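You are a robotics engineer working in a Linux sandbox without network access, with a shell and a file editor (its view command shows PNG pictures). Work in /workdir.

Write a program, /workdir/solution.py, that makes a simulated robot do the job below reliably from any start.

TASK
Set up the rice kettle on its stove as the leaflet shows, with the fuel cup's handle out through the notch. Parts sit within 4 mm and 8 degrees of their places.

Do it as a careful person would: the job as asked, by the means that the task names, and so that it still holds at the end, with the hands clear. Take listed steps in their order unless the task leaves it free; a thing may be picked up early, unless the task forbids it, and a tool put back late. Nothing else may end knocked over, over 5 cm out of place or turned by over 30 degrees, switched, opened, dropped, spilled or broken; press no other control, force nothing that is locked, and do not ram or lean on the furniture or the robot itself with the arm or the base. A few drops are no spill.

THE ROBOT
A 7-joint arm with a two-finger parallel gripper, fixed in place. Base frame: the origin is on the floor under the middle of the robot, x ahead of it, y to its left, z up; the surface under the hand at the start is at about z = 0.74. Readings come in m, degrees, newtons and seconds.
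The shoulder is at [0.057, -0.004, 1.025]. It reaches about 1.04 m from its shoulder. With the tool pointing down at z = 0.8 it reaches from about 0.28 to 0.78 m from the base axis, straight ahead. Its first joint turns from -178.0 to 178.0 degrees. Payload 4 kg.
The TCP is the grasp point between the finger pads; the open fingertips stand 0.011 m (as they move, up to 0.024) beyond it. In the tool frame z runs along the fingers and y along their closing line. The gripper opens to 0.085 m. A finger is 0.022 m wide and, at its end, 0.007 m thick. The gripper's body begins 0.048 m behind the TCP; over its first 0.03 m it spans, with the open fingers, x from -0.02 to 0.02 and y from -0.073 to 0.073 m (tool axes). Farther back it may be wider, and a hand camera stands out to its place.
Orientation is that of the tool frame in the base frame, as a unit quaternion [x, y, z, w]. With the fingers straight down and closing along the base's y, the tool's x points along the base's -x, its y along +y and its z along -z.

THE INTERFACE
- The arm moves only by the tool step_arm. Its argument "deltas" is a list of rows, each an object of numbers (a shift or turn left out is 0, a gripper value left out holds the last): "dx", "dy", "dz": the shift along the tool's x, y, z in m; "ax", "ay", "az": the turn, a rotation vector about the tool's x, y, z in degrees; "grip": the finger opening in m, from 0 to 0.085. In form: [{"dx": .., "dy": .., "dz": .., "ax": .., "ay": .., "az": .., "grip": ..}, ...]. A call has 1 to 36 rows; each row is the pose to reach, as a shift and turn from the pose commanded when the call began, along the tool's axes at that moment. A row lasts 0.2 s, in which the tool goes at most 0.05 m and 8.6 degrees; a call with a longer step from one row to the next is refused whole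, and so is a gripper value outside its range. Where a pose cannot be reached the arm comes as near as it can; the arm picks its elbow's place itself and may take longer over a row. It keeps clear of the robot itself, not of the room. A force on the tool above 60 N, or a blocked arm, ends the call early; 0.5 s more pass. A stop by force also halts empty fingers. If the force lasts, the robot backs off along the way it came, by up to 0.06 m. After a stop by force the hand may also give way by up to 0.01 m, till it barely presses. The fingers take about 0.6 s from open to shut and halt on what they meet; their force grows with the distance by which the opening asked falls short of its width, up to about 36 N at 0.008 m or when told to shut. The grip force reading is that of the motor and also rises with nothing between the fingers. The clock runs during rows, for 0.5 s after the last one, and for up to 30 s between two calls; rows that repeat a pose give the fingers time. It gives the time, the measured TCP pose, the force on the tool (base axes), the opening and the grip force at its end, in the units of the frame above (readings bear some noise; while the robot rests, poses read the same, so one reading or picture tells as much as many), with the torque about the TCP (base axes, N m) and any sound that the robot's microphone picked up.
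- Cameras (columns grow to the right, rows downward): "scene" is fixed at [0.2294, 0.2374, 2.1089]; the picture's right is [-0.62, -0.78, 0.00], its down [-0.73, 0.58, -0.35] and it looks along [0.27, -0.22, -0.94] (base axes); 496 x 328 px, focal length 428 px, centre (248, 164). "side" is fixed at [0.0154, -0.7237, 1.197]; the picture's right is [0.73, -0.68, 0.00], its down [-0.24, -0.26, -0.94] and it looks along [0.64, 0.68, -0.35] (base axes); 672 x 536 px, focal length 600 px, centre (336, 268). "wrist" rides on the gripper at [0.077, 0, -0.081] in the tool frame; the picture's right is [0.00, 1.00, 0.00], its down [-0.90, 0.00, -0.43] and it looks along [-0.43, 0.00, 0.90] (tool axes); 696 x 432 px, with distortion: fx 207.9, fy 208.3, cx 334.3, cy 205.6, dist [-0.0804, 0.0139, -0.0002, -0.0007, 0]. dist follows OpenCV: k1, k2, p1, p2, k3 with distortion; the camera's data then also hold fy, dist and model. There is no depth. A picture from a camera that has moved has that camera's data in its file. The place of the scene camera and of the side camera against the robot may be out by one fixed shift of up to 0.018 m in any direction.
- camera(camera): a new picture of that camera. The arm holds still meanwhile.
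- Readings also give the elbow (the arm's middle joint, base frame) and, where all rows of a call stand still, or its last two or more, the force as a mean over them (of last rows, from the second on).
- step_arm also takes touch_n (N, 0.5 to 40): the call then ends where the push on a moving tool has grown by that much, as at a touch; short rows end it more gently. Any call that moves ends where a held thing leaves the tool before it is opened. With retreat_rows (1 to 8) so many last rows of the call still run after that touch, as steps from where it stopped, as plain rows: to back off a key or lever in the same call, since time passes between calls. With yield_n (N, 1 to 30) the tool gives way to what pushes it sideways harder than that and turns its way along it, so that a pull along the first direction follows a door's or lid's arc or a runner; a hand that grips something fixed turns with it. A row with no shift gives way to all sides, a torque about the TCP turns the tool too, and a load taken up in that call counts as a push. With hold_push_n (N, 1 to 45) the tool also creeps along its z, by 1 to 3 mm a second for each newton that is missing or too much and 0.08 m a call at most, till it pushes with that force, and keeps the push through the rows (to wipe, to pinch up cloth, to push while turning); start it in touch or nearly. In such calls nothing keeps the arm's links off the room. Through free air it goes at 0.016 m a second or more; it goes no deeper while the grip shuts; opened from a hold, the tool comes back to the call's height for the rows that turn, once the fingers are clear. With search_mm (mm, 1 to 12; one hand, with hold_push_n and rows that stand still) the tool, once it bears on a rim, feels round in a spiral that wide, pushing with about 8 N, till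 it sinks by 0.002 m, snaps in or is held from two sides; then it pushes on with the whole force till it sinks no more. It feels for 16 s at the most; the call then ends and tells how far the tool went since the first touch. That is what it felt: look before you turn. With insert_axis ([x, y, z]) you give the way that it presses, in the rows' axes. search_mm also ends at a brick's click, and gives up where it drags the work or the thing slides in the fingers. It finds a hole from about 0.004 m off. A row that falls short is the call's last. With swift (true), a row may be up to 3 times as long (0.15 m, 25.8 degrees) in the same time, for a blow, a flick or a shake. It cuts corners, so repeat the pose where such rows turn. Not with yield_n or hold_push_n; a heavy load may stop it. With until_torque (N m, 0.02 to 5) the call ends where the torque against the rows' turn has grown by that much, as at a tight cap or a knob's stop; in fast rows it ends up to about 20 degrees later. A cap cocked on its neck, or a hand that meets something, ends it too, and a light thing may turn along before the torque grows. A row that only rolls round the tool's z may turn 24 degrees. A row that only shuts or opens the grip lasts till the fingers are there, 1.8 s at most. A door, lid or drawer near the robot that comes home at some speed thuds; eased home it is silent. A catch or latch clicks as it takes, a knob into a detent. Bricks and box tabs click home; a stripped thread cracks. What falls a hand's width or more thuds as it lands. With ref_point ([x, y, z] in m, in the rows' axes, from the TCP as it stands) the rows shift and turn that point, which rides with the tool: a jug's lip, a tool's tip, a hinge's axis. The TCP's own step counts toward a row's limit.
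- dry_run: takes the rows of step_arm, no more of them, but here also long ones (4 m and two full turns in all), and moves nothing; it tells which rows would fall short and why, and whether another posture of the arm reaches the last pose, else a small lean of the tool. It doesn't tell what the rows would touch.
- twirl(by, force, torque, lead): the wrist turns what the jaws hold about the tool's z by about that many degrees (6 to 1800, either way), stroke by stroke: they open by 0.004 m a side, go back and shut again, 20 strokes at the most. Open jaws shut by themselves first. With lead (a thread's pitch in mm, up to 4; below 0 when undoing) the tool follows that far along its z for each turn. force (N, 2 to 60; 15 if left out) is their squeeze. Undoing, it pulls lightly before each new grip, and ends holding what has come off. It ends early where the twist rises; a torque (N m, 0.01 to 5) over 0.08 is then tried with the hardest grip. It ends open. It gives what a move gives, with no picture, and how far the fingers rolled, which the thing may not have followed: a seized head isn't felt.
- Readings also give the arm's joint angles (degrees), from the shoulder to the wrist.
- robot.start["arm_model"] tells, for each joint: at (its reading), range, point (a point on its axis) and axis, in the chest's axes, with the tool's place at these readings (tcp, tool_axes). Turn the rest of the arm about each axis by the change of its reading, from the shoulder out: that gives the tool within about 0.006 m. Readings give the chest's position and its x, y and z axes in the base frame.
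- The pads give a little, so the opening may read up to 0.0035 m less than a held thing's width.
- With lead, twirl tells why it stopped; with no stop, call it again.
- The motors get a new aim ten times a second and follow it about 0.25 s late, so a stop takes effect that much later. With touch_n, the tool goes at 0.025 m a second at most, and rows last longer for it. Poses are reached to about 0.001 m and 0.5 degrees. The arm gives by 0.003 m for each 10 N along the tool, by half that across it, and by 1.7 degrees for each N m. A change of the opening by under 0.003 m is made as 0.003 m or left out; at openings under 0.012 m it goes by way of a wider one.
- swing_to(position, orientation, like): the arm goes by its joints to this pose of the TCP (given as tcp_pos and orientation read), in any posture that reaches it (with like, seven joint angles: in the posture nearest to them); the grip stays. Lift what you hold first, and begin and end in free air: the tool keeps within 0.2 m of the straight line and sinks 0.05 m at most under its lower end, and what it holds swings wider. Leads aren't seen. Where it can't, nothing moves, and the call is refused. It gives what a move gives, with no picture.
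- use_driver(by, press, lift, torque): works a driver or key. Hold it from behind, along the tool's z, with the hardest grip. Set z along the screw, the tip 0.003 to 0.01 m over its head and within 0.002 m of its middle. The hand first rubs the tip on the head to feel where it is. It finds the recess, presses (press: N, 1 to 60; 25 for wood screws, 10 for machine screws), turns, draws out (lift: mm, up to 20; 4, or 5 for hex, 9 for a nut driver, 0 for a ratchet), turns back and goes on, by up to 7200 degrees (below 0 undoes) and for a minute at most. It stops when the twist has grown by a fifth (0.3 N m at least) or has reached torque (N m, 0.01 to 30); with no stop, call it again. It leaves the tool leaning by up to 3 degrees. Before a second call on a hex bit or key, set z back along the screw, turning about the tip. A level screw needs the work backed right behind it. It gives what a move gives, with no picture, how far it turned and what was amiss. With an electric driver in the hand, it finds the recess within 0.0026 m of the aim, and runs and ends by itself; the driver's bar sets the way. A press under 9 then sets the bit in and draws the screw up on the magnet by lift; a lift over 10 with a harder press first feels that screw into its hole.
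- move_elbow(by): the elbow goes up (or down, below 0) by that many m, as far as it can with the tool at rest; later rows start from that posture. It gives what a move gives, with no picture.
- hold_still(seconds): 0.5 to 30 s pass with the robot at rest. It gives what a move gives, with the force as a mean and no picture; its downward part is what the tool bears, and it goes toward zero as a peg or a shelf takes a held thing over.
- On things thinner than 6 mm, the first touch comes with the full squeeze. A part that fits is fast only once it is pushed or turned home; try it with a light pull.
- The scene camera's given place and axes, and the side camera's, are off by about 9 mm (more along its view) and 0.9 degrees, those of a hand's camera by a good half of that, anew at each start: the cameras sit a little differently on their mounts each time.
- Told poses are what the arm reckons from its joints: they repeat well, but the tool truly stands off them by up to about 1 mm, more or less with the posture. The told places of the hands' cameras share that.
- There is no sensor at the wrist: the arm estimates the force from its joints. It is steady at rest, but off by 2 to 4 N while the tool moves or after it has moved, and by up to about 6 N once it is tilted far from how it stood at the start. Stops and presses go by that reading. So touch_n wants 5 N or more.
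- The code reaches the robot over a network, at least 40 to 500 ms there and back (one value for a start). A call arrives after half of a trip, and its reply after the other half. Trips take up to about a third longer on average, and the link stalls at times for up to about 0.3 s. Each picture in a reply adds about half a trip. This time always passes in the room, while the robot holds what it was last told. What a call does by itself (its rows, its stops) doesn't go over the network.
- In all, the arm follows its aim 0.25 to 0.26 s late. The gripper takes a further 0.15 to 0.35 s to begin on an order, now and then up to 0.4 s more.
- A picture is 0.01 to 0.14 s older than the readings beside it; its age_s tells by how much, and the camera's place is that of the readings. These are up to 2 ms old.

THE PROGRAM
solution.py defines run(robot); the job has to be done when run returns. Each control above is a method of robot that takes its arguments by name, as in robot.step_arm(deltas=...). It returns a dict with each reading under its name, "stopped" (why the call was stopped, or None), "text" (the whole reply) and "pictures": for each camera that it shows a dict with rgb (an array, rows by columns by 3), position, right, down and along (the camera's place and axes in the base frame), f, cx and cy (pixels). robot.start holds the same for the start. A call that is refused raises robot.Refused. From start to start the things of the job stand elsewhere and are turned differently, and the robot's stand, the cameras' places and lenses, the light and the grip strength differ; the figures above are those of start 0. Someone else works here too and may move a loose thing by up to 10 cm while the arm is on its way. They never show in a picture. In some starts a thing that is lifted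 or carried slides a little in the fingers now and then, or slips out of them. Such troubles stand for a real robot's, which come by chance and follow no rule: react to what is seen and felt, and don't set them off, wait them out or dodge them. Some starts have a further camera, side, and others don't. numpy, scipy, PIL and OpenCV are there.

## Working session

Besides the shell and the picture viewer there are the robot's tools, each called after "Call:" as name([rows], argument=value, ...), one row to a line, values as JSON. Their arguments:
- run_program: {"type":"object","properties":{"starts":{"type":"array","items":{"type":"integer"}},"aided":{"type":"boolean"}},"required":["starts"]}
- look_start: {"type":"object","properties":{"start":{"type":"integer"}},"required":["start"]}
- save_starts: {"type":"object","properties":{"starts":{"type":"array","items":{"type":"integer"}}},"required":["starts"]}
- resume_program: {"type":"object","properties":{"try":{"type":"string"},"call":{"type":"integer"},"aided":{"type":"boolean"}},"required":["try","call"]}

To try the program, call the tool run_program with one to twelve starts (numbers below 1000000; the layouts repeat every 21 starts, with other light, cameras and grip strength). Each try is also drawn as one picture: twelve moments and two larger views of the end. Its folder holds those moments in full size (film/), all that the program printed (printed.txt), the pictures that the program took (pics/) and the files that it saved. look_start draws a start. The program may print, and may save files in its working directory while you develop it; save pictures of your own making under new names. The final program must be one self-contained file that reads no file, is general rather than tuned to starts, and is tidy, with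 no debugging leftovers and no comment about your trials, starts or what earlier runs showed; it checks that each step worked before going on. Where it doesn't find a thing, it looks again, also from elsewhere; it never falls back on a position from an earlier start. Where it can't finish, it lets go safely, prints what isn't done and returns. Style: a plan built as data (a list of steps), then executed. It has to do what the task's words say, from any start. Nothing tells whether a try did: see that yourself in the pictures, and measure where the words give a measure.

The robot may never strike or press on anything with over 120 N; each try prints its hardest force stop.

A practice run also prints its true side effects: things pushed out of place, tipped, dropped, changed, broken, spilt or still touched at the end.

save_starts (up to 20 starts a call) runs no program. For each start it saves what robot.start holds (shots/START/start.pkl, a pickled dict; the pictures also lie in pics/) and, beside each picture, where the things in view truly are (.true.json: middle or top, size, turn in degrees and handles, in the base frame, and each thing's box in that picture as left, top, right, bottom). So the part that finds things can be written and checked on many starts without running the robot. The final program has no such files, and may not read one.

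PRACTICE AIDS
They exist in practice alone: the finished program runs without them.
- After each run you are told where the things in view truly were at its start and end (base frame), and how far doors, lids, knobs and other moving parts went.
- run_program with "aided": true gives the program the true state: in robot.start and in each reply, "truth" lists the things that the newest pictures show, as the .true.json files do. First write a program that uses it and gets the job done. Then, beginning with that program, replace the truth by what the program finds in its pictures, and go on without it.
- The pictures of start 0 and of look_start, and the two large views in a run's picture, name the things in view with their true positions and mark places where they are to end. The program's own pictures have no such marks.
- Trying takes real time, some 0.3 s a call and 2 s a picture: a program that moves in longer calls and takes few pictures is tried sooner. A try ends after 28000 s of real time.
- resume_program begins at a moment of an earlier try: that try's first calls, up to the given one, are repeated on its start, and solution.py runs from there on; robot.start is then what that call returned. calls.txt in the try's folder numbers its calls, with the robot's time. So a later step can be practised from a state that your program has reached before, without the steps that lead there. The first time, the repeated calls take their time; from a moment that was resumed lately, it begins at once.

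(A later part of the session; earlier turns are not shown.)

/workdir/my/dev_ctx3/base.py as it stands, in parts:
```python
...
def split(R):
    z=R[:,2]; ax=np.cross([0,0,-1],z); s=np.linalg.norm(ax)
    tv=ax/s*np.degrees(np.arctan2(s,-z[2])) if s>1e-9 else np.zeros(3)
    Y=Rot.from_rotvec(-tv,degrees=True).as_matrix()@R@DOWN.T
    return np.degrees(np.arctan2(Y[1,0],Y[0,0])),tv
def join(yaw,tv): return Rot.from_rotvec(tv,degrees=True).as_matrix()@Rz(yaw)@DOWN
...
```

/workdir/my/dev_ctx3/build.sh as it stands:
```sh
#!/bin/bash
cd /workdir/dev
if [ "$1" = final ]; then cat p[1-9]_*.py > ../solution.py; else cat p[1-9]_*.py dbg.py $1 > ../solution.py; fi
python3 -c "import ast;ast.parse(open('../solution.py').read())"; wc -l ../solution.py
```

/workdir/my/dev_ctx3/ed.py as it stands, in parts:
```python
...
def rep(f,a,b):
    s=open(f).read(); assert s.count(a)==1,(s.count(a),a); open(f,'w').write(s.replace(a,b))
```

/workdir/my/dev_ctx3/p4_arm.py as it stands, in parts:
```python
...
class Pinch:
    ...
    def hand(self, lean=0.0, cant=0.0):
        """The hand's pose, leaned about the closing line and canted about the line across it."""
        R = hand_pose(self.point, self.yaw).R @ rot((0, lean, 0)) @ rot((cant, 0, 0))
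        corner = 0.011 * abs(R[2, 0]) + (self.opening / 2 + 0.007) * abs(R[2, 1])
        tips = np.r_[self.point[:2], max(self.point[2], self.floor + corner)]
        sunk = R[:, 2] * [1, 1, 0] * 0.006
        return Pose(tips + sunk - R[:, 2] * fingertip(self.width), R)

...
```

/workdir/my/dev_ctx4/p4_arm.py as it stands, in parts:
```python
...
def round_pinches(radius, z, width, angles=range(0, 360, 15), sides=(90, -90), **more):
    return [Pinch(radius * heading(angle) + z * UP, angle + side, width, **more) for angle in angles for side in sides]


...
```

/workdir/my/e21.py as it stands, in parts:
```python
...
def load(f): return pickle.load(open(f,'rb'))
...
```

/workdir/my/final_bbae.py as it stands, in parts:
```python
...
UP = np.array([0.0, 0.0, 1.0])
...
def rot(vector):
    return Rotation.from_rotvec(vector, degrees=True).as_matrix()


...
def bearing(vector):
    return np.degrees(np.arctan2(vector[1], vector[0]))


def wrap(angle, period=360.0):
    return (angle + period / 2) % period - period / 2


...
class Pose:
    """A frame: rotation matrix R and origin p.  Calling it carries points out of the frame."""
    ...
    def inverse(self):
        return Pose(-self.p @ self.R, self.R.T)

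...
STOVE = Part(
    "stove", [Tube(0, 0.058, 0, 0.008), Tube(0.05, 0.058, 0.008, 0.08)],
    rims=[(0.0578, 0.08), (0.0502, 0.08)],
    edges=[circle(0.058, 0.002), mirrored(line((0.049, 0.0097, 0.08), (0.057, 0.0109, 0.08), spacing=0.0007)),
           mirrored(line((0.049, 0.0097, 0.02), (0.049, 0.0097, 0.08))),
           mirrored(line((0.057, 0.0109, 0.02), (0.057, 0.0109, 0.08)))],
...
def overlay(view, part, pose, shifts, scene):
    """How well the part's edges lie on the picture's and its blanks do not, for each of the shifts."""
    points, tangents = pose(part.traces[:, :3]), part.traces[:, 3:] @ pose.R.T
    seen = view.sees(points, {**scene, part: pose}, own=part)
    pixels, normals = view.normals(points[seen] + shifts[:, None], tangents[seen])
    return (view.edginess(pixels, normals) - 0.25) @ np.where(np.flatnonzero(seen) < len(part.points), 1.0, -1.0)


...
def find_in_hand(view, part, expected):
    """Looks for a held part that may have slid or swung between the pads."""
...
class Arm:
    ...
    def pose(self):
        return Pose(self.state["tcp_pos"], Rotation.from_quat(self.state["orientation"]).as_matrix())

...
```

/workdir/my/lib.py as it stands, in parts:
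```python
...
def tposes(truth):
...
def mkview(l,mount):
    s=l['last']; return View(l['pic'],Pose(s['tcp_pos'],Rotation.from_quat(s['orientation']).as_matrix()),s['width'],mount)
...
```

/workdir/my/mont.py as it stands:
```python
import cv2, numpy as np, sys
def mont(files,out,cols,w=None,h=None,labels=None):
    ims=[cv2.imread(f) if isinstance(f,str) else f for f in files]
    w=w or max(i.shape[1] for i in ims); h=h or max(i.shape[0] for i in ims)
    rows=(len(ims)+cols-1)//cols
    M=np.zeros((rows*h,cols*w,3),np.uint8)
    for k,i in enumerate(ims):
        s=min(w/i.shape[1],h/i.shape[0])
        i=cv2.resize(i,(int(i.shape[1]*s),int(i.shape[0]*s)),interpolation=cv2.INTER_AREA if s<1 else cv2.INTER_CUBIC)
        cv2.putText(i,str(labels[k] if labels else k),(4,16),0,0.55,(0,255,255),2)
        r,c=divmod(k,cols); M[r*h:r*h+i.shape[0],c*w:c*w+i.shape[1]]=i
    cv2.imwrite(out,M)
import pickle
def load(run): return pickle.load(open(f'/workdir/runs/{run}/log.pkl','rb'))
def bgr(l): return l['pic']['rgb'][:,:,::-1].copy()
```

```bash
cd /workdir/my; cat > e22.py <<'EOF'
from lib import *
D=pickle.load(open('stove.pkl','rb'))
keep=[]
for n,rows in D:
    if int(n[:3])<15: continue
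    s=[]; ang=None
    for l in rows:
        if not l['held'] or l['held'][0]!='stove' or 'mount' not in l: continue
        v=mkview(l,Pose(*l['mount'])); held=Pose(*l['held'][1]); exp=v.hand@held
        if ang is None: ang=bearing(held.inverse.p); side=np.sign(held.p[1]); first=held
        seen=find_in_hand(v,STOVE,exp)
        turns=np.arange(-15,15.1,0.5)
        sc=np.array([overlay(v,STOVE,seen.pose@Pose(R=rot(t*UP)),np.zeros((1,3)),{})[0] for t in turns])
        best=seen.pose@Pose(R=rot(turns[sc.argmax()]*UP))
        t=tposes(l['truth']).get(STOVE)
        tr=f"T{wrap(t.yaw-(v.hand@first).yaw):.0f}" if t else ''
        s.append(f"w{l['last']['width']*1e3:.1f} fit{wrap(seen.pose.yaw-(v.hand@first).yaw):.1f} srch{wrap(best.yaw-(v.hand@first).yaw):.1f}({sc.max()-sc[30]:.0f},{sc.max()-np.median(sc):.0f}) {tr}")
        keep.append((n,l))
    if s: print(n,f"a{ang:.0f} s{side:.0f}",' | '.join(s[:3]),flush=True)
pickle.dump(keep,open('stove2.pkl','wb'))
EOF
python3 e22.py; rm stove.pkl
```

```text
015_start21 a-150 s-1 w9.2 fit0.6 srch0.1(2,48) T-1 | w9.2 fit0.6 srch0.1(2,47) T-0 | w9.2 fit0.7 srch0.2(2,48) T-1
015_start22 a165 s1 w8.8 fit-0.9 srch-0.4(6,45) T-0 | w8.8 fit-1.0 srch-0.5(4,45) T-0 | w8.8 fit-0.9 srch-0.4(4,44) T-0
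015_start23 a179 s1 w8.1 fit-0.6 srch-2.1(13,33) T-3 | w8.1 fit-0.7 srch-2.2(17,40) T-3 | w8.1 fit-0.8 srch-2.8(14,38) T-3
015_start24 a-179 s-1 w8.1 fit-0.3 srch1.7(14,39) T2 | w8.1 fit0.0 srch2.0(15,35) T2 | w8.1 fit0.1 srch1.6(21,42) T2
015_start26 a-90 s1 w7.6 fit-0.2 srch7.3(1,1) T-2 | w7.6 fit-0.5 srch4.5(4,3) T-1 | w7.6 fit-0.4 srch7.1(3,2) T-2
015_start27 a-135 s-1 w7.6 fit1.4 srch1.9(1,31) T2 | w7.6 fit2.6 srch2.6(0,42) T1 | w7.6 fit2.8 srch2.8(0,40) T2
015_start28 a-135 s-1 w7.3 fit0.6 srch0.6(0,29) T1 | w7.3 fit1.4 srch1.4(0,34) T1 | w7.3 fit1.8 srch1.8(0,34) T1
015_start29 a75 s-1 w9.2 fit-0.4 srch-0.9(1,2) T-1 | w9.2 fit-0.3 srch-3.3(1,3) T-1 | w9.2 fit-0.1 srch2.4(2,2) T-0
015_start30 a60 s-1 w8.7 fit0.1 srch9.1(0,2) T-0 | w8.7 fit0.2 srch8.7(1,2) T0 | w8.7 fit0.2 srch9.2(1,1) T-0
015_start31 a-46 s1 w7.1 fit-0.1 srch5.9(0,1) T1 | w7.1 fit0.2 srch6.2(1,3) T0 | w7.1 fit0.4 srch6.9(0,1) T0
015_start32 a45 s-1 w8.0 fit-0.1 srch-0.6(1,1) T-65 | w8.0 fit-0.2 srch3.3(0,2) T-64 | w8.0 fit-0.1 srch-5.1(1,2) T-65
015_start33 a60 s-1 w9.1 fit0.1 srch11.1(2,1) T0 | w8.4 fit0.4 srch-3.6(1,2) T-3 | w8.4 fit0.3 srch-7.2(2,2) T-3
035_start22 a166 s1 w8.4 fit2.2 srch3.2(1,8) T3 | w8.4 fit1.3 srch2.3(6,42) T3 | w9.2 fit-29.4 srch-25.4(21,35) T-28
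039_start34 a120 s-1 w9.1 fit-0.2 srch-1.2(3,3) T-1 | w9.1 fit0.1 srch-3.9(4,5) T-1 | w9.1 fit-0.1 srch-3.1(3,4) T-1
039_start35 a60 s-1 w9.0 fit0.1 srch-0.9(2,1) T-0 | w9.0 fit0.5 srch7.5(3,3) T-1 | w9.0 fit0.2 srch8.2(3,2) T-1
039_start36 a150 s-1 w8.9 fit-0.3 srch-3.3(18,21) T-2 | w8.9 fit-0.5 srch-4.0(19,29) T-2 | w8.9 fit-0.4 srch-3.4(18,28) T-2
039_start37 a-135 s1 w7.3 fit0.3 srch1.3(1,14) T-1 | w7.3 fit0.7 srch1.7(2,15) T-1 | w7.3 fit0.9 srch0.4(1,19) T-0
039_start38 a-120 s1 w9.2 fit1.5 srch1.5(0,9) T1 | w9.2 fit1.8 srch1.3(0,9) T0 | w9.2 fit2.0 srch4.0(1,10) T1
039_start39 a45 s-1 w7.3 fit0.3 srch-6.2(1,2) T0 | w7.3 fit0.3 srch1.3(1,2) T-0 | w7.3 fit0.4 srch-13.6(1,1) T-1
039_start40 a-75 s1 w9.2 fit0.0 srch-2.0(3,2) T2 | w9.2 fit-0.1 srch13.9(1,1) T2 | w9.2 fit-0.1 srch7.4(1,2) T1
039_start42 a-150 s-1 w9.2 fit0.1 srch-0.4(0,42) T-2 | w9.2 fit-0.0 srch-0.0(0,42) T-1 | w9.2 fit0.0 srch0.0(0,44) T-2
039_start43 a150 s1 w8.6 fit-1.0 srch-1.0(0,33) T-1 | w8.6 fit-1.1 srch-1.1(0,32) T-0 | w8.6 fit-1.1 srch-1.1(0,32) T-0
039_start44 a-180 s-1 w7.6 fit-0.2 srch-0.7(3,27) T-2 | w7.6 fit-0.3 srch-1.3(11,41) T-1 | w7.6 fit-0.1 srch-1.1(10,39) T-2
039_start45 a-179 s-1 w7.6 fit0.3 srch-1.7(10,33) T3 | w7.6 fit0.8 srch2.8(11,31) T3 | w7.6 fit1.1 srch2.6(12,39) T2
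039_start53 a135 s1 w7.2 fit-0.3 srch-0.3(0,38) T-1 | w7.2 fit-0.7 srch-0.7(0,43) T-1 | w7.2 fit-0.8 srch-0.8(0,40) T-0
040_start46 a-60 s1 w9.1 fit-0.4 srch9.6(1,1) T-1 | w9.1 fit-0.5 srch7.0(3,2) T-1 | w9.1 fit-0.5 srch-4.5(3,1) T-1
040_start47 a-90 s1 w7.2 fit0.1 srch2.6(2,2) T-0 | w7.2 fit0.4 srch-12.6(2,1) T-0 | w7.2 fit-0.0 srch5.0(1,1) T-0
040_start48 a-136 s-1 w7.7 fit0.7 srch2.7(5,24) T2 | w7.7 fit2.2 srch2.2(0,37) T1 | w7.7 fit2.6 srch2.6(0,36) T1
040_start49 a-135 s-1 w7.5 fit1.4 srch1.4(0,38) T1 | w7.5 fit1.8 srch1.8(0,42) T0 | w7.5 fit2.1 srch2.1(0,42) T1
040_start50 a75 s-1 w9.2 fit-0.5 srch-5.5(2,2) T-2 | w9.2 fit0.0 srch0.0(0,2) T-2 | w9.2 fit-0.3 srch-13.8(2,3) T-3
040_start51 a60 s-1 w8.7 fit0.3 srch5.8(1,1) T-0 | w8.4 fit0.5 srch11.0(1,1) T-4 | w8.4 fit0.3 srch-9.7(2,2) T-4
040_start52 a-45 s1 w7.6 fit-0.3 srch-1.8(2,1) T-1 | w7.6 fit-0.2 srch-4.7(2,2) T-0 | w7.6 fit-0.3 srch10.7(2,1) T-1
040_start54 a60 s-1 w8.8 fit0.5 srch-7.5(1,2) T-0 | w8.8 fit0.4 srch6.9(3,2) T-0 | w8.8 fit0.4 srch-8.1(3,3) T0
040_start55 a120 s-1 w9.2 fit0.1 srch-3.4(9,8) T-1 | w9.2 fit-1.4 srch-3.4(0,9) T-1 | w9.2 fit-1.9 srch-2.4(1,9) T-1
040_start56 a60 s-1 w8.8 fit0.1 srch2.6(2,2) T-1 | w8.8 fit0.0 srch-4.0(1,2) T-1 | w8.8 fit0.0 srch6.5(2,3) T-1
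040_start57 a150 s-1 w8.8 fit-1.8 srch-2.8(2,17) T-1 | w8.8 fit-2.3 srch-2.8(1,26) T-1 | w8.8 fit-2.3 srch-1.8(0,24) T-1
040_start58 a-135 s1 w7.6 fit-0.2 srch-0.2(0,10) T-2 | w7.6 fit-0.2 srch0.3(1,12) T-2 | w7.6 fit-0.2 srch0.8(4,14) T-2
041_start61 a-75 s1 w9.2 fit-0.1 srch-9.1(0,1) T0 | w9.2 fit-0.2 srch8.3(2,2) T1 | w9.2 fit-0.2 srch-1.2(2,2) T1
041_start67 a-59 s1 w8.7 fit-0.2 srch-3.2(0,2) T0 | w8.7 fit-0.3 srch-3.8(0,3) T-0 | w8.7 fit-0.3 srch13.7(1,2) T-0
041_start71 a90 s-1 w7.6 fit-0.0 srch11.5(1,1) T-1 | w7.2 fit0.3 srch-0.7(4,2) T-0 | w7.2 fit-0.1 srch12.9(3,2) T-1
041_start77 a60 s-1 w8.9 fit-0.0 srch-2.5(1,1) T-0 | w8.9 fit0.1 srch-13.9(2,3) T-0 | w8.9 fit-0.1 srch-3.6(0,1) T-0
```

```bash
cd /workdir/runs; for d in 015_* 039_* 040_* 041_*; do echo "$d $(grep -E 'locate stove|refresh True stove|sits stove' $d/trace.txt | head -3 | awk '{printf "%s:%s ", $3, $NF}') $(grep -E 'sits stove' $d/trace.txt | head -1 | grep -o 'turn [-0-9.]*')"; done
```

```text
015_start21 locate:s0.63 refresh:s0.64 sits:0.3  turn -0.7
015_start22 locate:s0.63 refresh:s0.63 sits:-0.9  turn 0.6
015_start23 locate:s0.63 refresh:s0.65 sits:0.9  turn -1.1
015_start24 locate:s0.63 refresh:s0.65 sits:-1.2  turn 0.8
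015_start26 locate:s0.63 refresh:s0.54 sits:0.7  turn -0.3
015_start27 locate:s0.63 refresh:s0.65 sits:-0.2  turn -1.2
015_start28 locate:s0.63 refresh:s0.63 sits:1.2  turn -0.8
015_start29 locate:s0.63 refresh:s0.54 sits:-0.5  turn 0.0
015_start30 locate:s0.63 refresh:s0.56 sits:0.5  turn -0.0
015_start31 locate:s0.63 refresh:s0.59 sits:0.2  turn 0.2
015_start32 locate:s0.66 refresh:s0.58 sits:64.8  turn 0.3
015_start33 locate:s0.63 refresh:s0.53 sits:1.0  turn -3.0
039_start34 locate:s0.63 refresh:s0.64 sits:0.2  turn -0.8
039_start35 locate:s0.63 refresh:s0.51 sits:-0.5  turn -1.5
039_start36 locate:s0.63 refresh:s0.65 sits:-0.6  turn -1.6
039_start37 locate:s0.63 refresh:s0.65 sits:0.2  turn -0.8
039_start38 locate:s0.63 refresh:s0.65 sits:1.0  turn 0.0
039_start39 locate:s0.63 refresh:s0.61 sits:-1.1  turn -1.1
039_start40 locate:s0.63 refresh:s0.54 sits:-0.1  turn 2.4
039_start42 locate:s0.63 refresh:s0.66 sits:1.0  turn -0.5
039_start43 locate:s0.63 refresh:s0.65 sits:-0.4  turn 0.1
039_start44 locate:s0.63 refresh:s0.64 sits:-1.0  turn -2.0
039_start45 locate:s0.63 refresh:s0.62 sits:1.1  turn -0.4
039_start53 locate:s0.65 refresh:s0.64 sits:-0.9  turn -0.4
040_start46 locate:s0.63 refresh:s0.57 sits:1.1  turn 0.1
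040_start47 locate:s0.63 refresh:s0.55 sits:1.0  turn 0.5
040_start48 locate:s0.63 refresh:s0.65 sits:0.3  turn -1.2
040_start49 locate:s0.63 refresh:s0.65 sits:0.1  turn -0.9
040_start50 locate:s0.63 refresh:s0.54 sits:-0.4  turn -2.9
040_start51 locate:s0.63 refresh:s0.55 sits:0.6  turn -4.4
040_start52 locate:s0.63 refresh:s0.58 sits:-0.2  turn -0.7
040_start54 locate:s0.63 refresh:s0.59 sits:0.0  turn -0.5
040_start55 locate:s0.63 refresh:s0.64 sits:-0.6  turn -0.1
040_start56 locate:s0.63 refresh:s0.55 sits:-0.2  turn -1.7
040_start57 locate:s0.63 refresh:s0.64 sits:1.0  turn 2.0
040_start58 locate:s0.63 refresh:s0.64 sits:0.5  turn -0.5
041_start61 locate:s0.63 refresh:s0.52 sits:0.3  turn 1.3
041_start67 locate:s0.63 refresh:s0.58 sits:1.3  turn 1.3
041_start71 locate:s0.63 refresh:s0.52 sits:-0.7  turn -0.7
041_start77 locate:s0.63 refresh:s0.56 sits:-0.6  turn -1.6
```

```bash
cd /workdir/runs; for d in 015_start2[34] 039_start3[6] 039_start4[045] 040_start5[0157] 040_start48; do echo "$d"; grep -E 'locate stove|refresh True stove' $d/trace.txt | head -2 | cut -c1-140; done; ls ../my/e8.py ../my/e11.py; cat ../my/e11.py; grep -n "range(45, 316" ../dev/*.py; cat ../dev/ed.py
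```

```text
015_start23
 24    60s locate stove [0.3728 0.2661 0.7400 y-100.2 t0.0] err [-0.2  0.1 -0. ] 1.8 q0.65 s0.63
 26    65s refresh True stove [0.3724 0.2667 0.7400 y-100.0 t0.0] err [-0.6  0.7 -0. ] 2.0 q0.62 s0.65
015_start24
 20    56s locate stove [0.6690 0.1503 0.7400 y118.0 t0.0] err [ 0.   0.3 -0. ] -2.0 q0.63 s0.63
 22    60s refresh True stove [0.6689 0.1503 0.7400 y117.9 t0.0] err [-0.1  0.3 -0. ] -2.1 q0.61 s0.65
039_start36
 26    70s locate stove [0.4355 0.3410 0.7400 y-69.9 t0.0] err [-0.5 -1.  -0. ] 2.1 q0.61 s0.63
 29    77s refresh True stove [0.4353 0.3420 0.7400 y-70.4 t0.0] err [-0.7  0.  -0. ] 1.6 q0.59 s0.65
039_start40
 22    55s locate stove [0.4680 -0.0098 0.7400 y36.9 t0.0] err [-2.   0.2 -0. ] -2.1 q0.53 s0.63
 25    62s refresh True stove [0.4680 -0.0094 0.7400 y36.9 t0.0] err [-2.   0.6 -0. ] -2.1 q0.67 s0.54
039_start44
 21    52s locate stove [0.3730 0.2666 0.7400 y-100.5 t0.0] err [-0.   0.6 -0. ] 1.5 q0.60 s0.63
 24    59s refresh True stove [0.3734 0.2665 0.7400 y-100.9 t0.0] err [ 0.4  0.5 -0. ] 1.1 q0.58 s0.64
039_start45
 21    53s locate stove [0.6686 0.1501 0.7400 y118.3 t0.0] err [-0.4 -0.9 -0. ] -1.7 q0.62 s0.63
 23    57s refresh True stove [0.6685 0.1502 0.7400 y118.3 t0.0] err [-0.5 -0.8 -0. ] -1.7 q0.63 s0.62
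040_start50
 22    51s locate stove [0.4498 0.3147 0.7400 y-3.4 t0.0] err [-0.2 -0.3 -0. ] 1.6 q0.63 s0.63
 24    57s refresh True stove [0.4495 0.3147 0.7399 y-3.4 t0.0] err [-0.5 -0.3 -0.1] 1.6 q0.70 s0.54
040_start51
 22    53s locate stove [0.4547 0.1336 0.7400 y1.2 t0.0] err [ 0.7  0.6 -0. ] 1.2 q0.71 s0.63
 25    61s refresh True stove [0.4550 0.1335 0.7400 y1.2 t0.0] err [ 1.   0.5 -0. ] 1.2 q0.72 s0.55
040_start55
 23    53s locate stove [0.5431 0.1855 0.7400 y-148.5 t0.0] err [-0.9  0.5 -0. ] 0.5 q0.67 s0.63
 26    58s refresh True stove [0.5427 0.1853 0.7400 y-148.4 t0.0] err [-1.3  0.3 -0. ] 0.6 q0.66 s0.64
040_start57
 20    51s locate stove [0.4353 0.3410 0.7400 y-70.2 t0.0] err [-0.7 -0.  -0. ] 1.8 q0.61 s0.63
 23    59s refresh True stove [0.4357 0.3417 0.7400 y-70.8 t0.0] err [-0.3  0.7 -0. ] 1.2 q0.55 s0.64
040_start48
 20    49s locate stove [0.4412 0.1829 0.7400 y104.9 t0.0] err [-0.8 -0.1 -0. ] -1.1 q0.61 s0.63
 23    54s refresh True stove [0.4408 0.1830 0.7400 y105.4 t0.0] err [-1.2  0.  -0. ] -0.6 q0.63 s0.65
../my/e11.py
../my/e8.py
from e8 import *
def layout2(rng):
    ly=rng.uniform(-.14,.17); yaw=rng.uniform(-4,4); sx=rng.uniform(.41,.75); lx=max(rng.uniform(.91,.96),sx+.265)
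    F=Pose.upright((lx,ly,TABLE_Z),yaw); leaf=F@Pose.upright((-0.093,0,0),180)
    sc={SLAB:Pose.upright((sx,ly+rng.uniform(-.09,.09),TABLE_Z))}
    for p in (STOVE,CUP,RING,KETTLE,STEAMER,LID,FUEL):
        sg=1 if p in (STOVE,CUP,RING) else -1
        for _ in range(3000):
            q=Pose.upright(F((rng.uniform(-.63,-.17),sg*rng.uniform(-.08,.5),0)),rng.uniform(0,360))
            c=q(p.skin).mean(0)
            if norm(c[:2])<.895 and norm(c[:2])>.33 and c[0]>.32 and clearance(q(p.skin),sc)>0.028: break
        sc[p]=q
    # someone moves one part by 5 to 10 cm, to anywhere that it does not overlap
    p=PLAN[rng.integers(7)].part
    for _ in range(100):
        q=sc[p]+rng.uniform(.05,.1)*heading(rng.uniform(0,360))
        if clearance(q(p.skin),without(sc,p))>0.005 and leaf.inverse(q(p.skin))[:,0].min()>0.01: sc[p]=q; break
    return leaf,sc,p
if __name__=='__main__':
    a,b=int(sys.argv[1]),int(sys.argv[2]); bad=0
    for s in range(a,b):
        leaf,sc,mv=layout2(np.random.default_rng(s)); e,j=sim(leaf,sc)
        if e:
            bad+=1; p=j.remaining(PLAN)[0].part
            print(s,e,'| slab',sc[SLAB].p[:2].round(2),round(norm((sc[SLAB].p-BASE_AXIS)[:2]),3),p.name,'moved' if mv is p else '',sc[p].p[:2].round(2),round(norm((sc[p].p-BASE_AXIS)[:2]),3),'gap',round(clearance(sc[p](p.skin),without(sc,p)),3),'leafgap',round(j.backdrop_gap(sc[p](p.skin)),3),j.acts[-2:],flush=True)
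    print('bad',bad,'of',b-a)
../dev/p4_arm.py:184:    STOVE: round_pinches(0.0535, 0.05, 0.009, range(45, 316, 15)),
def sub(f,a,b,new):
    s=open(f).read(); i=s.index(a); j=s.index(b,i) if b else len(s)
    open(f,'w').write(s[:i]+new+s[j:])
def rep(f,a,b):
    s=open(f).read(); assert s.count(a)==1,(s.count(a),a); open(f,'w').write(s.replace(a,b))
```

```bash
cd /workdir/dev; cp -r /workdir/dev /workdir/my/dev_ctx5; python3 - <<'EOF'
from ed import *
rep('p4_arm.py',"    STOVE: round_pinches(0.0535, 0.05, 0.009, range(45, 316, 15)),\n",
"    STOVE: round_pinches(0.0535, 0.05, 0.008, np.arange(45, 316, 22.5)),  # its wall has 16 flats, and creeps off a corner\n")
EOF
awk 'length>120{print FILENAME": "FNR": "length}' p*.py; sed -n 180,192p p4_arm.py
```

```text
p4_arm.py: 184: 122


# Grips with which a part can be set in its place.
PINCHES = {
    STOVE: round_pinches(0.0535, 0.05, 0.008, np.arange(45, 316, 22.5)),  # its wall has 16 flats, and creeps off a corner
    CUP: [Pinch(np.array([0.0775, 0, 0.009]), 0, 0.014)],
    FUEL: round_pinches(0, 0.0225, 0.036, sides=[0]),
    RING: round_pinches(0.0528, 0.005, 0.017),
    KETTLE: round_pinches(0.044, 0.044, 0.005, floor=0.036),
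    STEAMER: round_pinches(0, 0.012, 0.016, sides=[0], floor=0.006),
    LID: round_pinches(0, 0.022, 0.048, (90, 270), [0], floor=0.021),
}
```

```bash
cd /workdir/dev; python3 - <<'EOF'
from ed import *
rep('p4_arm.py',"  # its wall has 16 flats, and creeps off a corner\n","  # on the 16 flats of its wall\n")
EOF
./build.sh final; cd ../my; export OMP_NUM_THREADS=1 OPENBLAS_NUM_THREADS=1; (timeout 560 python3 e11.py 0 200 > a.txt 2>&1 &  timeout 560 python3 e11.py 200 400 > b.txt 2>&1; wait); cat a.txt b.txt
```

```text
1569 ../solution.py
150 no grip reaches the kettle | slab [ 0.68 -0.1 ] 0.626 kettle moved [ 0.66 -0.7 ] 0.924 gap 0.329 leafgap 0.235 ['fuel block:0*0.0', 'ring:0*0.0']
bad 1 of 200
206 there is no room for the steamer | slab [0.75 0.2 ] 0.717 steamer  [ 0.61 -0.18] 0.578 gap 0.141 leafgap 0.282 ['kettle:0*0.0', 'steamer:0']
350 no grip reaches the stove | slab [0.59 0.18] 0.561 stove moved [0.69 0.67] 0.918 gap 0.161 leafgap 0.175 []
bad 2 of 200
```

Call:
run_program(starts=[3000,3001,3002,3003,3004,3005,3006,3007,3008,3009,3010,3011])

```text
start 3000: the program ran to its end; ended at 490 s after 278 calls; force stops 0; side effects: none; picture: runs/051_start3000/film.png
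truly, at the start (base frame, m): round stove slab middle [0.433, -0.185, 0.749], turned 124.0 degrees; clay stove middle [0.633, 0.124, 0.78], turned 85.0 degrees; iron fuel cup middle [0.517, -0.031, 0.753], turned 84.0 degrees; blue fuel block middle [0.585, -0.268, 0.755], turned -69.0 degrees; iron stove ring middle [0.566, 0.313, 0.749], turned 11.0 degrees; flanged rice kettle middle [0.762, -0.015, 0.776], turned 87.0 degrees; steamer insert middle [0.823, -0.4, 0.755], turned -168.0 degrees; wooden kettle lid middle [0.729, -0.279, 0.761], turned 175.0 degrees
truly, at the end (base frame, m): round stove slab middle [0.433, -0.185, 0.749], turned 124.0 degrees; clay stove middle [0.434, -0.185, 0.792], turned -88.0 degrees; iron fuel cup middle [0.398, -0.187, 0.773], turned -88.0 degrees; blue fuel block middle [0.433, -0.185, 0.783], turned -67.0 degrees; iron stove ring middle [0.433, -0.185, 0.833], turned -43.0 degrees; flanged rice kettle middle [0.433, -0.185, 0.848], turned 61.0 degrees; steamer insert middle [0.433, -0.185, 0.861], turned -152.0 degrees; wooden kettle lid middle [0.433, -0.185, 0.899], turned 92.0 degrees
Setback: the kettle slipped out of the fingers.
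The rice kettle is set up.

start 3001: the program ran to its end; ended at 448 s after 230 calls; force stops 0; side effects: none; picture: runs/051_start3001/film.png
truly, at the start (base frame, m): round stove slab middle [0.708, -0.106, 0.749], turned -4.0 degrees; clay stove middle [0.47, -0.01, 0.78], turned 129.0 degrees; iron fuel cup middle [0.549, 0.175, 0.753], turned -170.0 degrees; blue fuel block middle [0.741, -0.479, 0.755], turned -72.0 degrees; iron stove ring middle [0.734, 0.149, 0.749], turned -120.0 degrees; flanged rice kettle middle [0.507, -0.213, 0.776], turned 87.0 degrees; steamer insert middle [0.541, -0.457, 0.755], turned -83.0 degrees; wooden kettle lid middle [0.708, -0.302, 0.761], turned -134.0 degrees
truly, at the end (base frame, m): round stove slab middle [0.708, -0.106, 0.749], turned -4.0 degrees; clay stove middle [0.707, -0.106, 0.792], turned -87.0 degrees; iron fuel cup middle [0.672, -0.107, 0.773], turned -88.0 degrees; blue fuel block middle [0.709, -0.105, 0.783], turned -54.0 degrees; iron stove ring middle [0.706, -0.106, 0.833], turned -136.0 degrees; flanged rice kettle middle [0.708, -0.106, 0.848], turned 103.0 degrees; steamer insert middle [0.708, -0.105, 0.861], turned -55.0 degrees; wooden kettle lid middle [0.708, -0.105, 0.899], turned -87.0 degrees; leaflet middle [0.994, -0.128, 0.873], turned -86.0 degrees
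The rice kettle is set up.

start 3002: the program ran to its end; ended at 399 s after 213 calls; force stops 0; side effects: none; picture: runs/051_start3002/film.png
truly, at the start (base frame, m): round stove slab middle [0.453, 0.151, 0.749], turned 174.0 degrees; clay stove middle [0.5, 0.327, 0.78], turned -93.0 degrees; iron fuel cup middle [0.561, 0.495, 0.753], turned 27.0 degrees; blue fuel block middle [0.62, -0.179, 0.755], turned -151.0 degrees; iron stove ring middle [0.69, 0.281, 0.749], turned 35.0 degrees; flanged rice kettle middle [0.482, -0.067, 0.776], turned -20.0 degrees; steamer insert middle [0.754, -0.275, 0.755], turned 172.0 degrees; wooden kettle lid middle [0.697, 0.065, 0.761], turned -33.0 degrees
truly, at the end (base frame, m): round stove slab middle [0.453, 0.151, 0.749], turned 174.0 degrees; clay stove middle [0.453, 0.151, 0.792], turned -89.0 degrees; iron fuel cup middle [0.418, 0.151, 0.773], turned -88.0 degrees; blue fuel block middle [0.453, 0.151, 0.783], turned -103.0 degrees; iron stove ring middle [0.454, 0.152, 0.833], turned 35.0 degrees; flanged rice kettle middle [0.453, 0.152, 0.848], turned 16.0 degrees; steamer insert middle [0.453, 0.152, 0.861], turned -140.0 degrees; wooden kettle lid middle [0.452, 0.151, 0.899], turned -89.0 degrees
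The rice kettle is set up.

start 3003: the program ran to its end; ended at 490 s after 253 calls; force stops 0; side effects: none; picture: runs/051_start3003/film.png
truly, at the start (base frame, m): round stove slab middle [0.535, 0.011, 0.749], turned -85.0 degrees; clay stove middle [0.555, 0.176, 0.78], turned -87.0 degrees; iron fuel cup middle [0.618, 0.315, 0.753], turned 109.0 degrees; blue fuel block middle [0.52, -0.262, 0.755], turned -5.0 degrees; iron stove ring middle [0.724, 0.169, 0.749], turned -60.0 degrees; flanged rice kettle middle [0.484, -0.162, 0.776], turned -173.0 degrees; steamer insert middle [0.754, -0.395, 0.755], turned 27.0 degrees; wooden kettle lid middle [0.673, -0.199, 0.761], turned 142.0 degrees
truly, at the end (base frame, m): round stove slab middle [0.535, 0.011, 0.749], turned -85.0 degrees; clay stove middle [0.535, 0.011, 0.792], turned -91.0 degrees; iron fuel cup middle [0.5, 0.011, 0.773], turned -90.0 degrees; blue fuel block middle [0.535, 0.011, 0.783], turned 25.0 degrees; iron stove ring middle [0.534, 0.01, 0.833], turned -83.0 degrees; flanged rice kettle middle [0.535, 0.011, 0.848], turned -144.0 degrees; steamer insert middle [0.535, 0.011, 0.861], turned 55.0 degrees; wooden kettle lid middle [0.535, 0.011, 0.899], turned 89.0 degrees
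Setback: the fingers did not close on the ring.
The rice kettle is set up.

start 3004: the program ran to its end; ended at 412 s after 212 calls; force stops 0; side effects: none; picture: runs/051_start3004/film.png
truly, at the start (base frame, m): round stove slab middle [0.577, 0.066, 0.749], turned 3.0 degrees; clay stove middle [0.491, 0.268, 0.78], turned -72.0 degrees; iron fuel cup middle [0.518, 0.436, 0.753], turned 39.0 degrees; blue fuel block middle [0.431, -0.203, 0.755], turned 128.0 degrees; iron stove ring middle [0.734, 0.243, 0.749], turned -96.0 degrees; flanged rice kettle middle [0.545, -0.128, 0.776], turned -17.0 degrees; steamer insert middle [0.714, -0.358, 0.755], turned 58.0 degrees; wooden kettle lid middle [0.749, -0.099, 0.761], turned 176.0 degrees
truly, at the end (base frame, m): round stove slab middle [0.577, 0.066, 0.749], turned 3.0 degrees; clay stove middle [0.578, 0.067, 0.792], turned -93.0 degrees; iron fuel cup middle [0.543, 0.068, 0.773], turned -92.0 degrees; blue fuel block middle [0.578, 0.066, 0.783], turned 169.0 degrees; iron stove ring middle [0.578, 0.066, 0.833], turned -95.0 degrees; flanged rice kettle middle [0.577, 0.065, 0.848], turned 0.0 degrees; steamer insert middle [0.577, 0.066, 0.861], turned 100.0 degrees; wooden kettle lid middle [0.578, 0.065, 0.899], turned -94.0 degrees
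The rice kettle is set up.

start 3005: the program ran to its end; ended at 397 s after 214 calls; force stops 0; side effects: none; picture: runs/051_start3005/film.png
truly, at the start (base frame, m): round stove slab middle [0.584, 0.029, 0.749], turned -74.0 degrees; clay stove middle [0.373, 0.266, 0.78], turned -12.0 degrees; iron fuel cup middle [0.669, 0.48, 0.753], turned 174.0 degrees; blue fuel block middle [0.722, -0.112, 0.755], turned -67.0 degrees; iron stove ring middle [0.699, 0.267, 0.749], turned 39.0 degrees; flanged rice kettle middle [0.457, -0.17, 0.776], turned 108.0 degrees; steamer insert middle [0.707, -0.288, 0.755], turned 157.0 degrees; wooden kettle lid middle [0.76, 0.084, 0.761], turned -178.0 degrees
truly, at the end (base frame, m): round stove slab middle [0.584, 0.029, 0.749], turned -74.0 degrees; clay stove middle [0.585, 0.029, 0.792], turned -92.0 degrees; iron fuel cup middle [0.549, 0.03, 0.773], turned -92.0 degrees; blue fuel block middle [0.585, 0.03, 0.783], turned -53.0 degrees; iron stove ring middle [0.584, 0.028, 0.833], turned 19.0 degrees; flanged rice kettle middle [0.584, 0.029, 0.848], turned 134.0 degrees; steamer insert middle [0.584, 0.03, 0.861], turned -174.0 degrees; wooden kettle lid middle [0.584, 0.029, 0.899], turned 88.0 degrees
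The rice kettle is set up.

start 3006: the program ran to its end; ended at 480 s after 227 calls; force stops 0; side effects: none; picture: runs/051_start3006/film.png
truly, at the start (base frame, m): round stove slab middle [0.44, 0.129, 0.749], turned 118.0 degrees; clay stove middle [0.669, 0.15, 0.78], turned -150.0 degrees; iron fuel cup middle [0.566, 0.377, 0.753], turned -96.0 degrees; blue fuel block middle [0.602, -0.415, 0.755], turned 74.0 degrees; iron stove ring middle [0.731, 0.332, 0.749], turned 73.0 degrees; flanged rice kettle middle [0.496, -0.11, 0.776], turned -91.0 degrees; steamer insert middle [0.683, -0.262, 0.755], turned -95.0 degrees; wooden kettle lid middle [0.738, -0.062, 0.761], turned -47.0 degrees
truly, at the end (base frame, m): round stove slab middle [0.44, 0.129, 0.749], turned 118.0 degrees; clay stove middle [0.439, 0.129, 0.792], turned -88.0 degrees; iron fuel cup middle [0.405, 0.128, 0.773], turned -88.0 degrees; blue fuel block middle [0.441, 0.13, 0.783], turned 137.0 degrees; iron stove ring middle [0.44, 0.129, 0.833], turned 61.0 degrees; flanged rice kettle middle [0.44, 0.129, 0.848], turned -62.0 degrees; steamer insert middle [0.44, 0.13, 0.861], turned -48.0 degrees; wooden kettle lid middle [0.439, 0.129, 0.899], turned -88.0 degrees
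Setback: the fingers did not close on the ring.
The rice kettle is set up.

start 3007: the program ran to its end; ended at 403 s after 224 calls; force stops 0; side effects: none; picture: runs/051_start3007/film.png
truly, at the start (base frame, m): round stove slab middle [0.734, 0.004, 0.749], turned -101.0 degrees; clay stove middle [0.427, 0.035, 0.78], turned -83.0 degrees; iron fuel cup middle [0.447, 0.269, 0.753], turned -130.0 degrees; blue fuel block middle [0.678, -0.174, 0.755], turned 105.0 degrees; iron stove ring middle [0.697, 0.237, 0.749], turned 153.0 degrees; flanged rice kettle middle [0.521, -0.168, 0.776], turned 80.0 degrees; steamer insert middle [0.71, -0.317, 0.755], turned 89.0 degrees; wooden kettle lid middle [0.831, -0.3, 0.761], turned -104.0 degrees
truly, at the end (base frame, m): round stove slab middle [0.734, 0.004, 0.749], turned -101.0 degrees; clay stove middle [0.734, 0.004, 0.792], turned -89.0 degrees; iron fuel cup middle [0.699, 0.003, 0.773], turned -89.0 degrees; blue fuel block middle [0.734, 0.003, 0.783], turned 119.0 degrees; iron stove ring middle [0.734, 0.004, 0.833], turned 139.0 degrees; flanged rice kettle middle [0.734, 0.004, 0.848], turned 95.0 degrees; steamer insert middle [0.735, 0.005, 0.861], turned 121.0 degrees; wooden kettle lid middle [0.735, 0.004, 0.899], turned -89.0 degrees; leaflet middle [1.0, 0.082, 0.873], turned -90.0 degrees
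The rice kettle is set up.

start 3008: the program ran to its end; ended at 443 s after 202 calls; force stops 0; side effects: none; picture: runs/051_start3008/film.png
truly, at the start (base frame, m): round stove slab middle [0.524, -0.016, 0.749], turned 74.0 degrees; clay stove middle [0.445, 0.179, 0.78], turned 167.0 degrees; iron fuel cup middle [0.577, 0.361, 0.753], turned 5.0 degrees; blue fuel block middle [0.341, -0.069, 0.755], turned 171.0 degrees; iron stove ring middle [0.643, 0.176, 0.749], turned -172.0 degrees; flanged rice kettle middle [0.616, -0.198, 0.776], turned -91.0 degrees; steamer insert middle [0.634, -0.395, 0.755], turned 99.0 degrees; wooden kettle lid middle [0.746, -0.048, 0.761], turned -46.0 degrees
truly, at the end (base frame, m): round stove slab middle [0.524, -0.017, 0.749], turned 74.0 degrees; clay stove middle [0.524, -0.016, 0.792], turned -89.0 degrees; iron fuel cup middle [0.489, -0.017, 0.773], turned -89.0 degrees; blue fuel block middle [0.524, -0.017, 0.783], turned -175.0 degrees; iron stove ring middle [0.524, -0.016, 0.833], turned 167.0 degrees; flanged rice kettle middle [0.524, -0.017, 0.848], turned -62.0 degrees; steamer insert middle [0.524, -0.017, 0.861], turned 128.0 degrees; wooden kettle lid middle [0.524, -0.017, 0.899], turned -89.0 degrees
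The rice kettle is set up.

start 3009: the program ran to its end; ended at 433 s after 216 calls; force stops 0; side effects: none; picture: runs/051_start3009/film.png
truly, at the start (base frame, m): round stove slab middle [0.579, 0.0, 0.749], turned -90.0 degrees; clay stove middle [0.442, 0.183, 0.78], turned -164.0 degrees; iron fuel cup middle [0.508, 0.359, 0.753], turned 9.0 degrees; blue fuel block middle [0.596, -0.338, 0.755], turned -162.0 degrees; iron stove ring middle [0.732, 0.263, 0.749], turned 4.0 degrees; flanged rice kettle middle [0.392, -0.209, 0.776], turned -5.0 degrees; steamer insert middle [0.718, -0.325, 0.755], turned 121.0 degrees; wooden kettle lid middle [0.682, -0.164, 0.761], turned -70.0 degrees
truly, at the end (base frame, m): round stove slab middle [0.579, 0.0, 0.749], turned -90.0 degrees; clay stove middle [0.579, 0.001, 0.792], turned -94.0 degrees; iron fuel cup middle [0.544, 0.002, 0.773], turned -93.0 degrees; blue fuel block middle [0.58, 0.0, 0.783], turned -137.0 degrees; iron stove ring middle [0.578, 0.0, 0.833], turned -14.0 degrees; flanged rice kettle middle [0.579, 0.001, 0.848], turned 33.0 degrees; steamer insert middle [0.58, 0.001, 0.861], turned 148.0 degrees; wooden kettle lid middle [0.58, 0.001, 0.899], turned -94.0 degrees
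The rice kettle is set up.

start 3010: the program ran to its end; ended at 405 s after 215 calls; force stops 0; side effects: none; picture: runs/051_start3010/film.png
truly, at the start (base frame, m): round stove slab middle [0.64, 0.088, 0.749], turned 106.0 degrees; clay stove middle [0.393, 0.155, 0.78], turned 120.0 degrees; iron fuel cup middle [0.571, 0.385, 0.753], turned -46.0 degrees; blue fuel block middle [0.582, -0.192, 0.755], turned 43.0 degrees; iron stove ring middle [0.737, 0.369, 0.749], turned -80.0 degrees; flanged rice kettle middle [0.604, -0.087, 0.776], turned -177.0 degrees; steamer insert middle [0.533, -0.364, 0.755], turned 153.0 degrees; wooden kettle lid middle [0.754, -0.09, 0.761], turned -108.0 degrees
truly, at the end (base frame, m): round stove slab middle [0.64, 0.088, 0.749], turned 106.0 degrees; clay stove middle [0.64, 0.088, 0.792], turned -91.0 degrees; iron fuel cup middle [0.605, 0.089, 0.773], turned -91.0 degrees; blue fuel block middle [0.64, 0.089, 0.783], turned 73.0 degrees; iron stove ring middle [0.639, 0.089, 0.833], turned -104.0 degrees; flanged rice kettle middle [0.64, 0.089, 0.848], turned -165.0 degrees; steamer insert middle [0.64, 0.089, 0.861], turned -164.0 degrees; wooden kettle lid middle [0.64, 0.089, 0.899], turned -91.0 degrees; leaflet middle [0.941, 0.115, 0.873], turned -90.0 degrees
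The rice kettle is set up.

start 3011: the program ran to its end; ended at 432 s after 236 calls; force stops 0; side effects: none; picture: runs/051_start3011/film.png
truly, at the start (base frame, m): round stove slab middle [0.678, 0.099, 0.749], turned -171.0 degrees; clay stove middle [0.45, 0.315, 0.78], turned 85.0 degrees; iron fuel cup middle [0.671, 0.45, 0.753], turned 73.0 degrees; blue fuel block middle [0.737, -0.216, 0.755], turned 62.0 degrees; iron stove ring middle [0.677, 0.29, 0.749], turned -65.0 degrees; flanged rice kettle middle [0.486, -0.207, 0.776], turned -170.0 degrees; steamer insert middle [0.415, -0.023, 0.755], turned 70.0 degrees; wooden kettle lid middle [0.63, -0.117, 0.761], turned 96.0 degrees
truly, at the end (base frame, m): round stove slab middle [0.678, 0.099, 0.749], turned -171.0 degrees; clay stove middle [0.678, 0.098, 0.792], turned -91.0 degrees; iron fuel cup middle [0.643, 0.099, 0.773], turned -90.0 degrees; blue fuel block middle [0.678, 0.098, 0.783], turned 90.0 degrees; iron stove ring middle [0.678, 0.098, 0.833], turned -82.0 degrees; flanged rice kettle middle [0.678, 0.099, 0.848], turned -142.0 degrees; steamer insert middle [0.678, 0.099, 0.861], turned 84.0 degrees; wooden kettle lid middle [0.678, 0.099, 0.899], turned 89.0 degrees; leaflet middle [0.946, 0.072, 0.873], turned -91.0 degrees
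The rice kettle is set up.
```

```bash
cd /workdir/my; for r in 051_start3003 051_start3006; do python3 - <<EOF
import glob,json
F=sorted(glob.glob('/workdir/runs/$r/pics/*_wrist.json'))
print('$r',[(i,f.split('/')[-1][:3],[round(x,2) for x in json.load(open(f))['position']]) for i,f in enumerate(F) if 26<i<42])
EOF
done; python3 - <<'EOF'
import glob,json
out={}
for s in range(21):
    for f in glob.glob(f'/workdir/shots/{s}/pics/*.true.json'):
        for t in json.load(open(f))['things']:
            if t['name']=='leaflet': out[s]=t['yaw']
print(out)
print([(s,out.get(s%21)) for s in range(3000,3024)])
EOF
```

```text
051_start3003 [(27, '119', [0.55, 0.01, 1.0]), (28, '121', [0.53, -0.27, 0.94]), (29, '124', [0.54, -0.34, 0.94]), (30, '130', [0.54, -0.34, 0.89]), (31, '133', [0.58, -0.18, 0.96]), (32, '136', [0.59, -0.05, 0.92]), (33, '145', [0.55, -0.07, 1.0]), (34, '147', [0.55, 0.01, 1.0]), (35, '151', [0.74, 0.17, 0.93]), (36, '155', [0.73, 0.26, 0.92]), (37, '163', [0.74, 0.17, 0.93]), (38, '166', [0.78, 0.26, 0.93]), (39, '170', [0.74, 0.16, 0.92]), (40, '175', [0.74, 0.16, 0.87]), (41, '177', [0.57, 0.03, 0.97])]
051_start3006 [(27, '109', [0.52, 0.13, 0.92]), (28, '119', [0.48, 0.06, 1.0]), (29, '121', [0.46, 0.14, 1.0]), (30, '125', [0.75, 0.34, 0.93]), (31, '129', [0.65, 0.38, 0.92]), (32, '138', [0.75, 0.34, 0.93]), (33, '141', [0.72, 0.43, 0.93]), (34, '144', [0.68, 0.5, 0.93]), (35, '150', [0.68, 0.5, 0.89]), (36, '159', [0.61, 0.35, 0.93]), (37, '163', [0.54, 0.41, 0.92]), (38, '168', [0.54, 0.41, 0.87]), (39, '170', [0.48, 0.32, 0.97]), (40, '174', [0.41, 0.22, 0.95]), (41, '183', [0.43, 0.21, 1.01])]
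{16: -92.0}
[(3000, None), (3001, None), (3002, None), (3003, None), (3004, None), (3005, None), (3006, None), (3007, None), (3008, None), (3009, None), (3010, None), (3011, None), (3012, None), (3013, None), (3014, None), (3015, None), (3016, None), (3017, None), (3018, None), (3019, -92.0), (3020, None), (3021, None), (3022, None), (3023, None)]
```

```bash
cd /workdir/my; python3 - <<'EOF'
import glob,cv2,json
from mont import *
ims=[];labs=[]
for r,idx in (('051_start3003',(35,36,37)),('051_start3006',(30,31,32))):
    F=sorted(glob.glob(f'/workdir/runs/{r}/pics/*_wrist.png'))
    for i in idx:
        ims.append(cv2.resize(cv2.imread(F[i]),None,fx=.66,fy=.66,interpolation=cv2.INTER_AREA)); labs.append(r[-4:]+' '+F[i].split('/')[-1][:3])
mont(ims,'o.png',3,labels=labs)
EOF
python3 - <<'EOF'
import glob,pickle
out={}
for f in sorted(glob.glob('/workdir/runs/0[134]*/log.pkl')):
    s=int(f.split('start')[1].split('/')[0])%21
    if s in out: continue
    for l in pickle.load(open(f,'rb')):
        for t in l.get('truth') or []:
            if t['name']=='leaflet': out[s]=t['yaw']
print(sorted(out.items()))
EOF
```

```text
[(0, -89.0), (1, -93.0), (2, -90.0), (3, -88.0), (4, -90.0), (5, -89.0), (6, -93.0), (7, -90.0), (8, -91.0), (9, -89.0), (10, -91.0), (11, -89.0), (12, -88.0), (13, -89.0), (14, -91.0), (15, -90.0), (16, -92.0), (17, -90.0), (18, -89.0), (19, -86.0)]
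```

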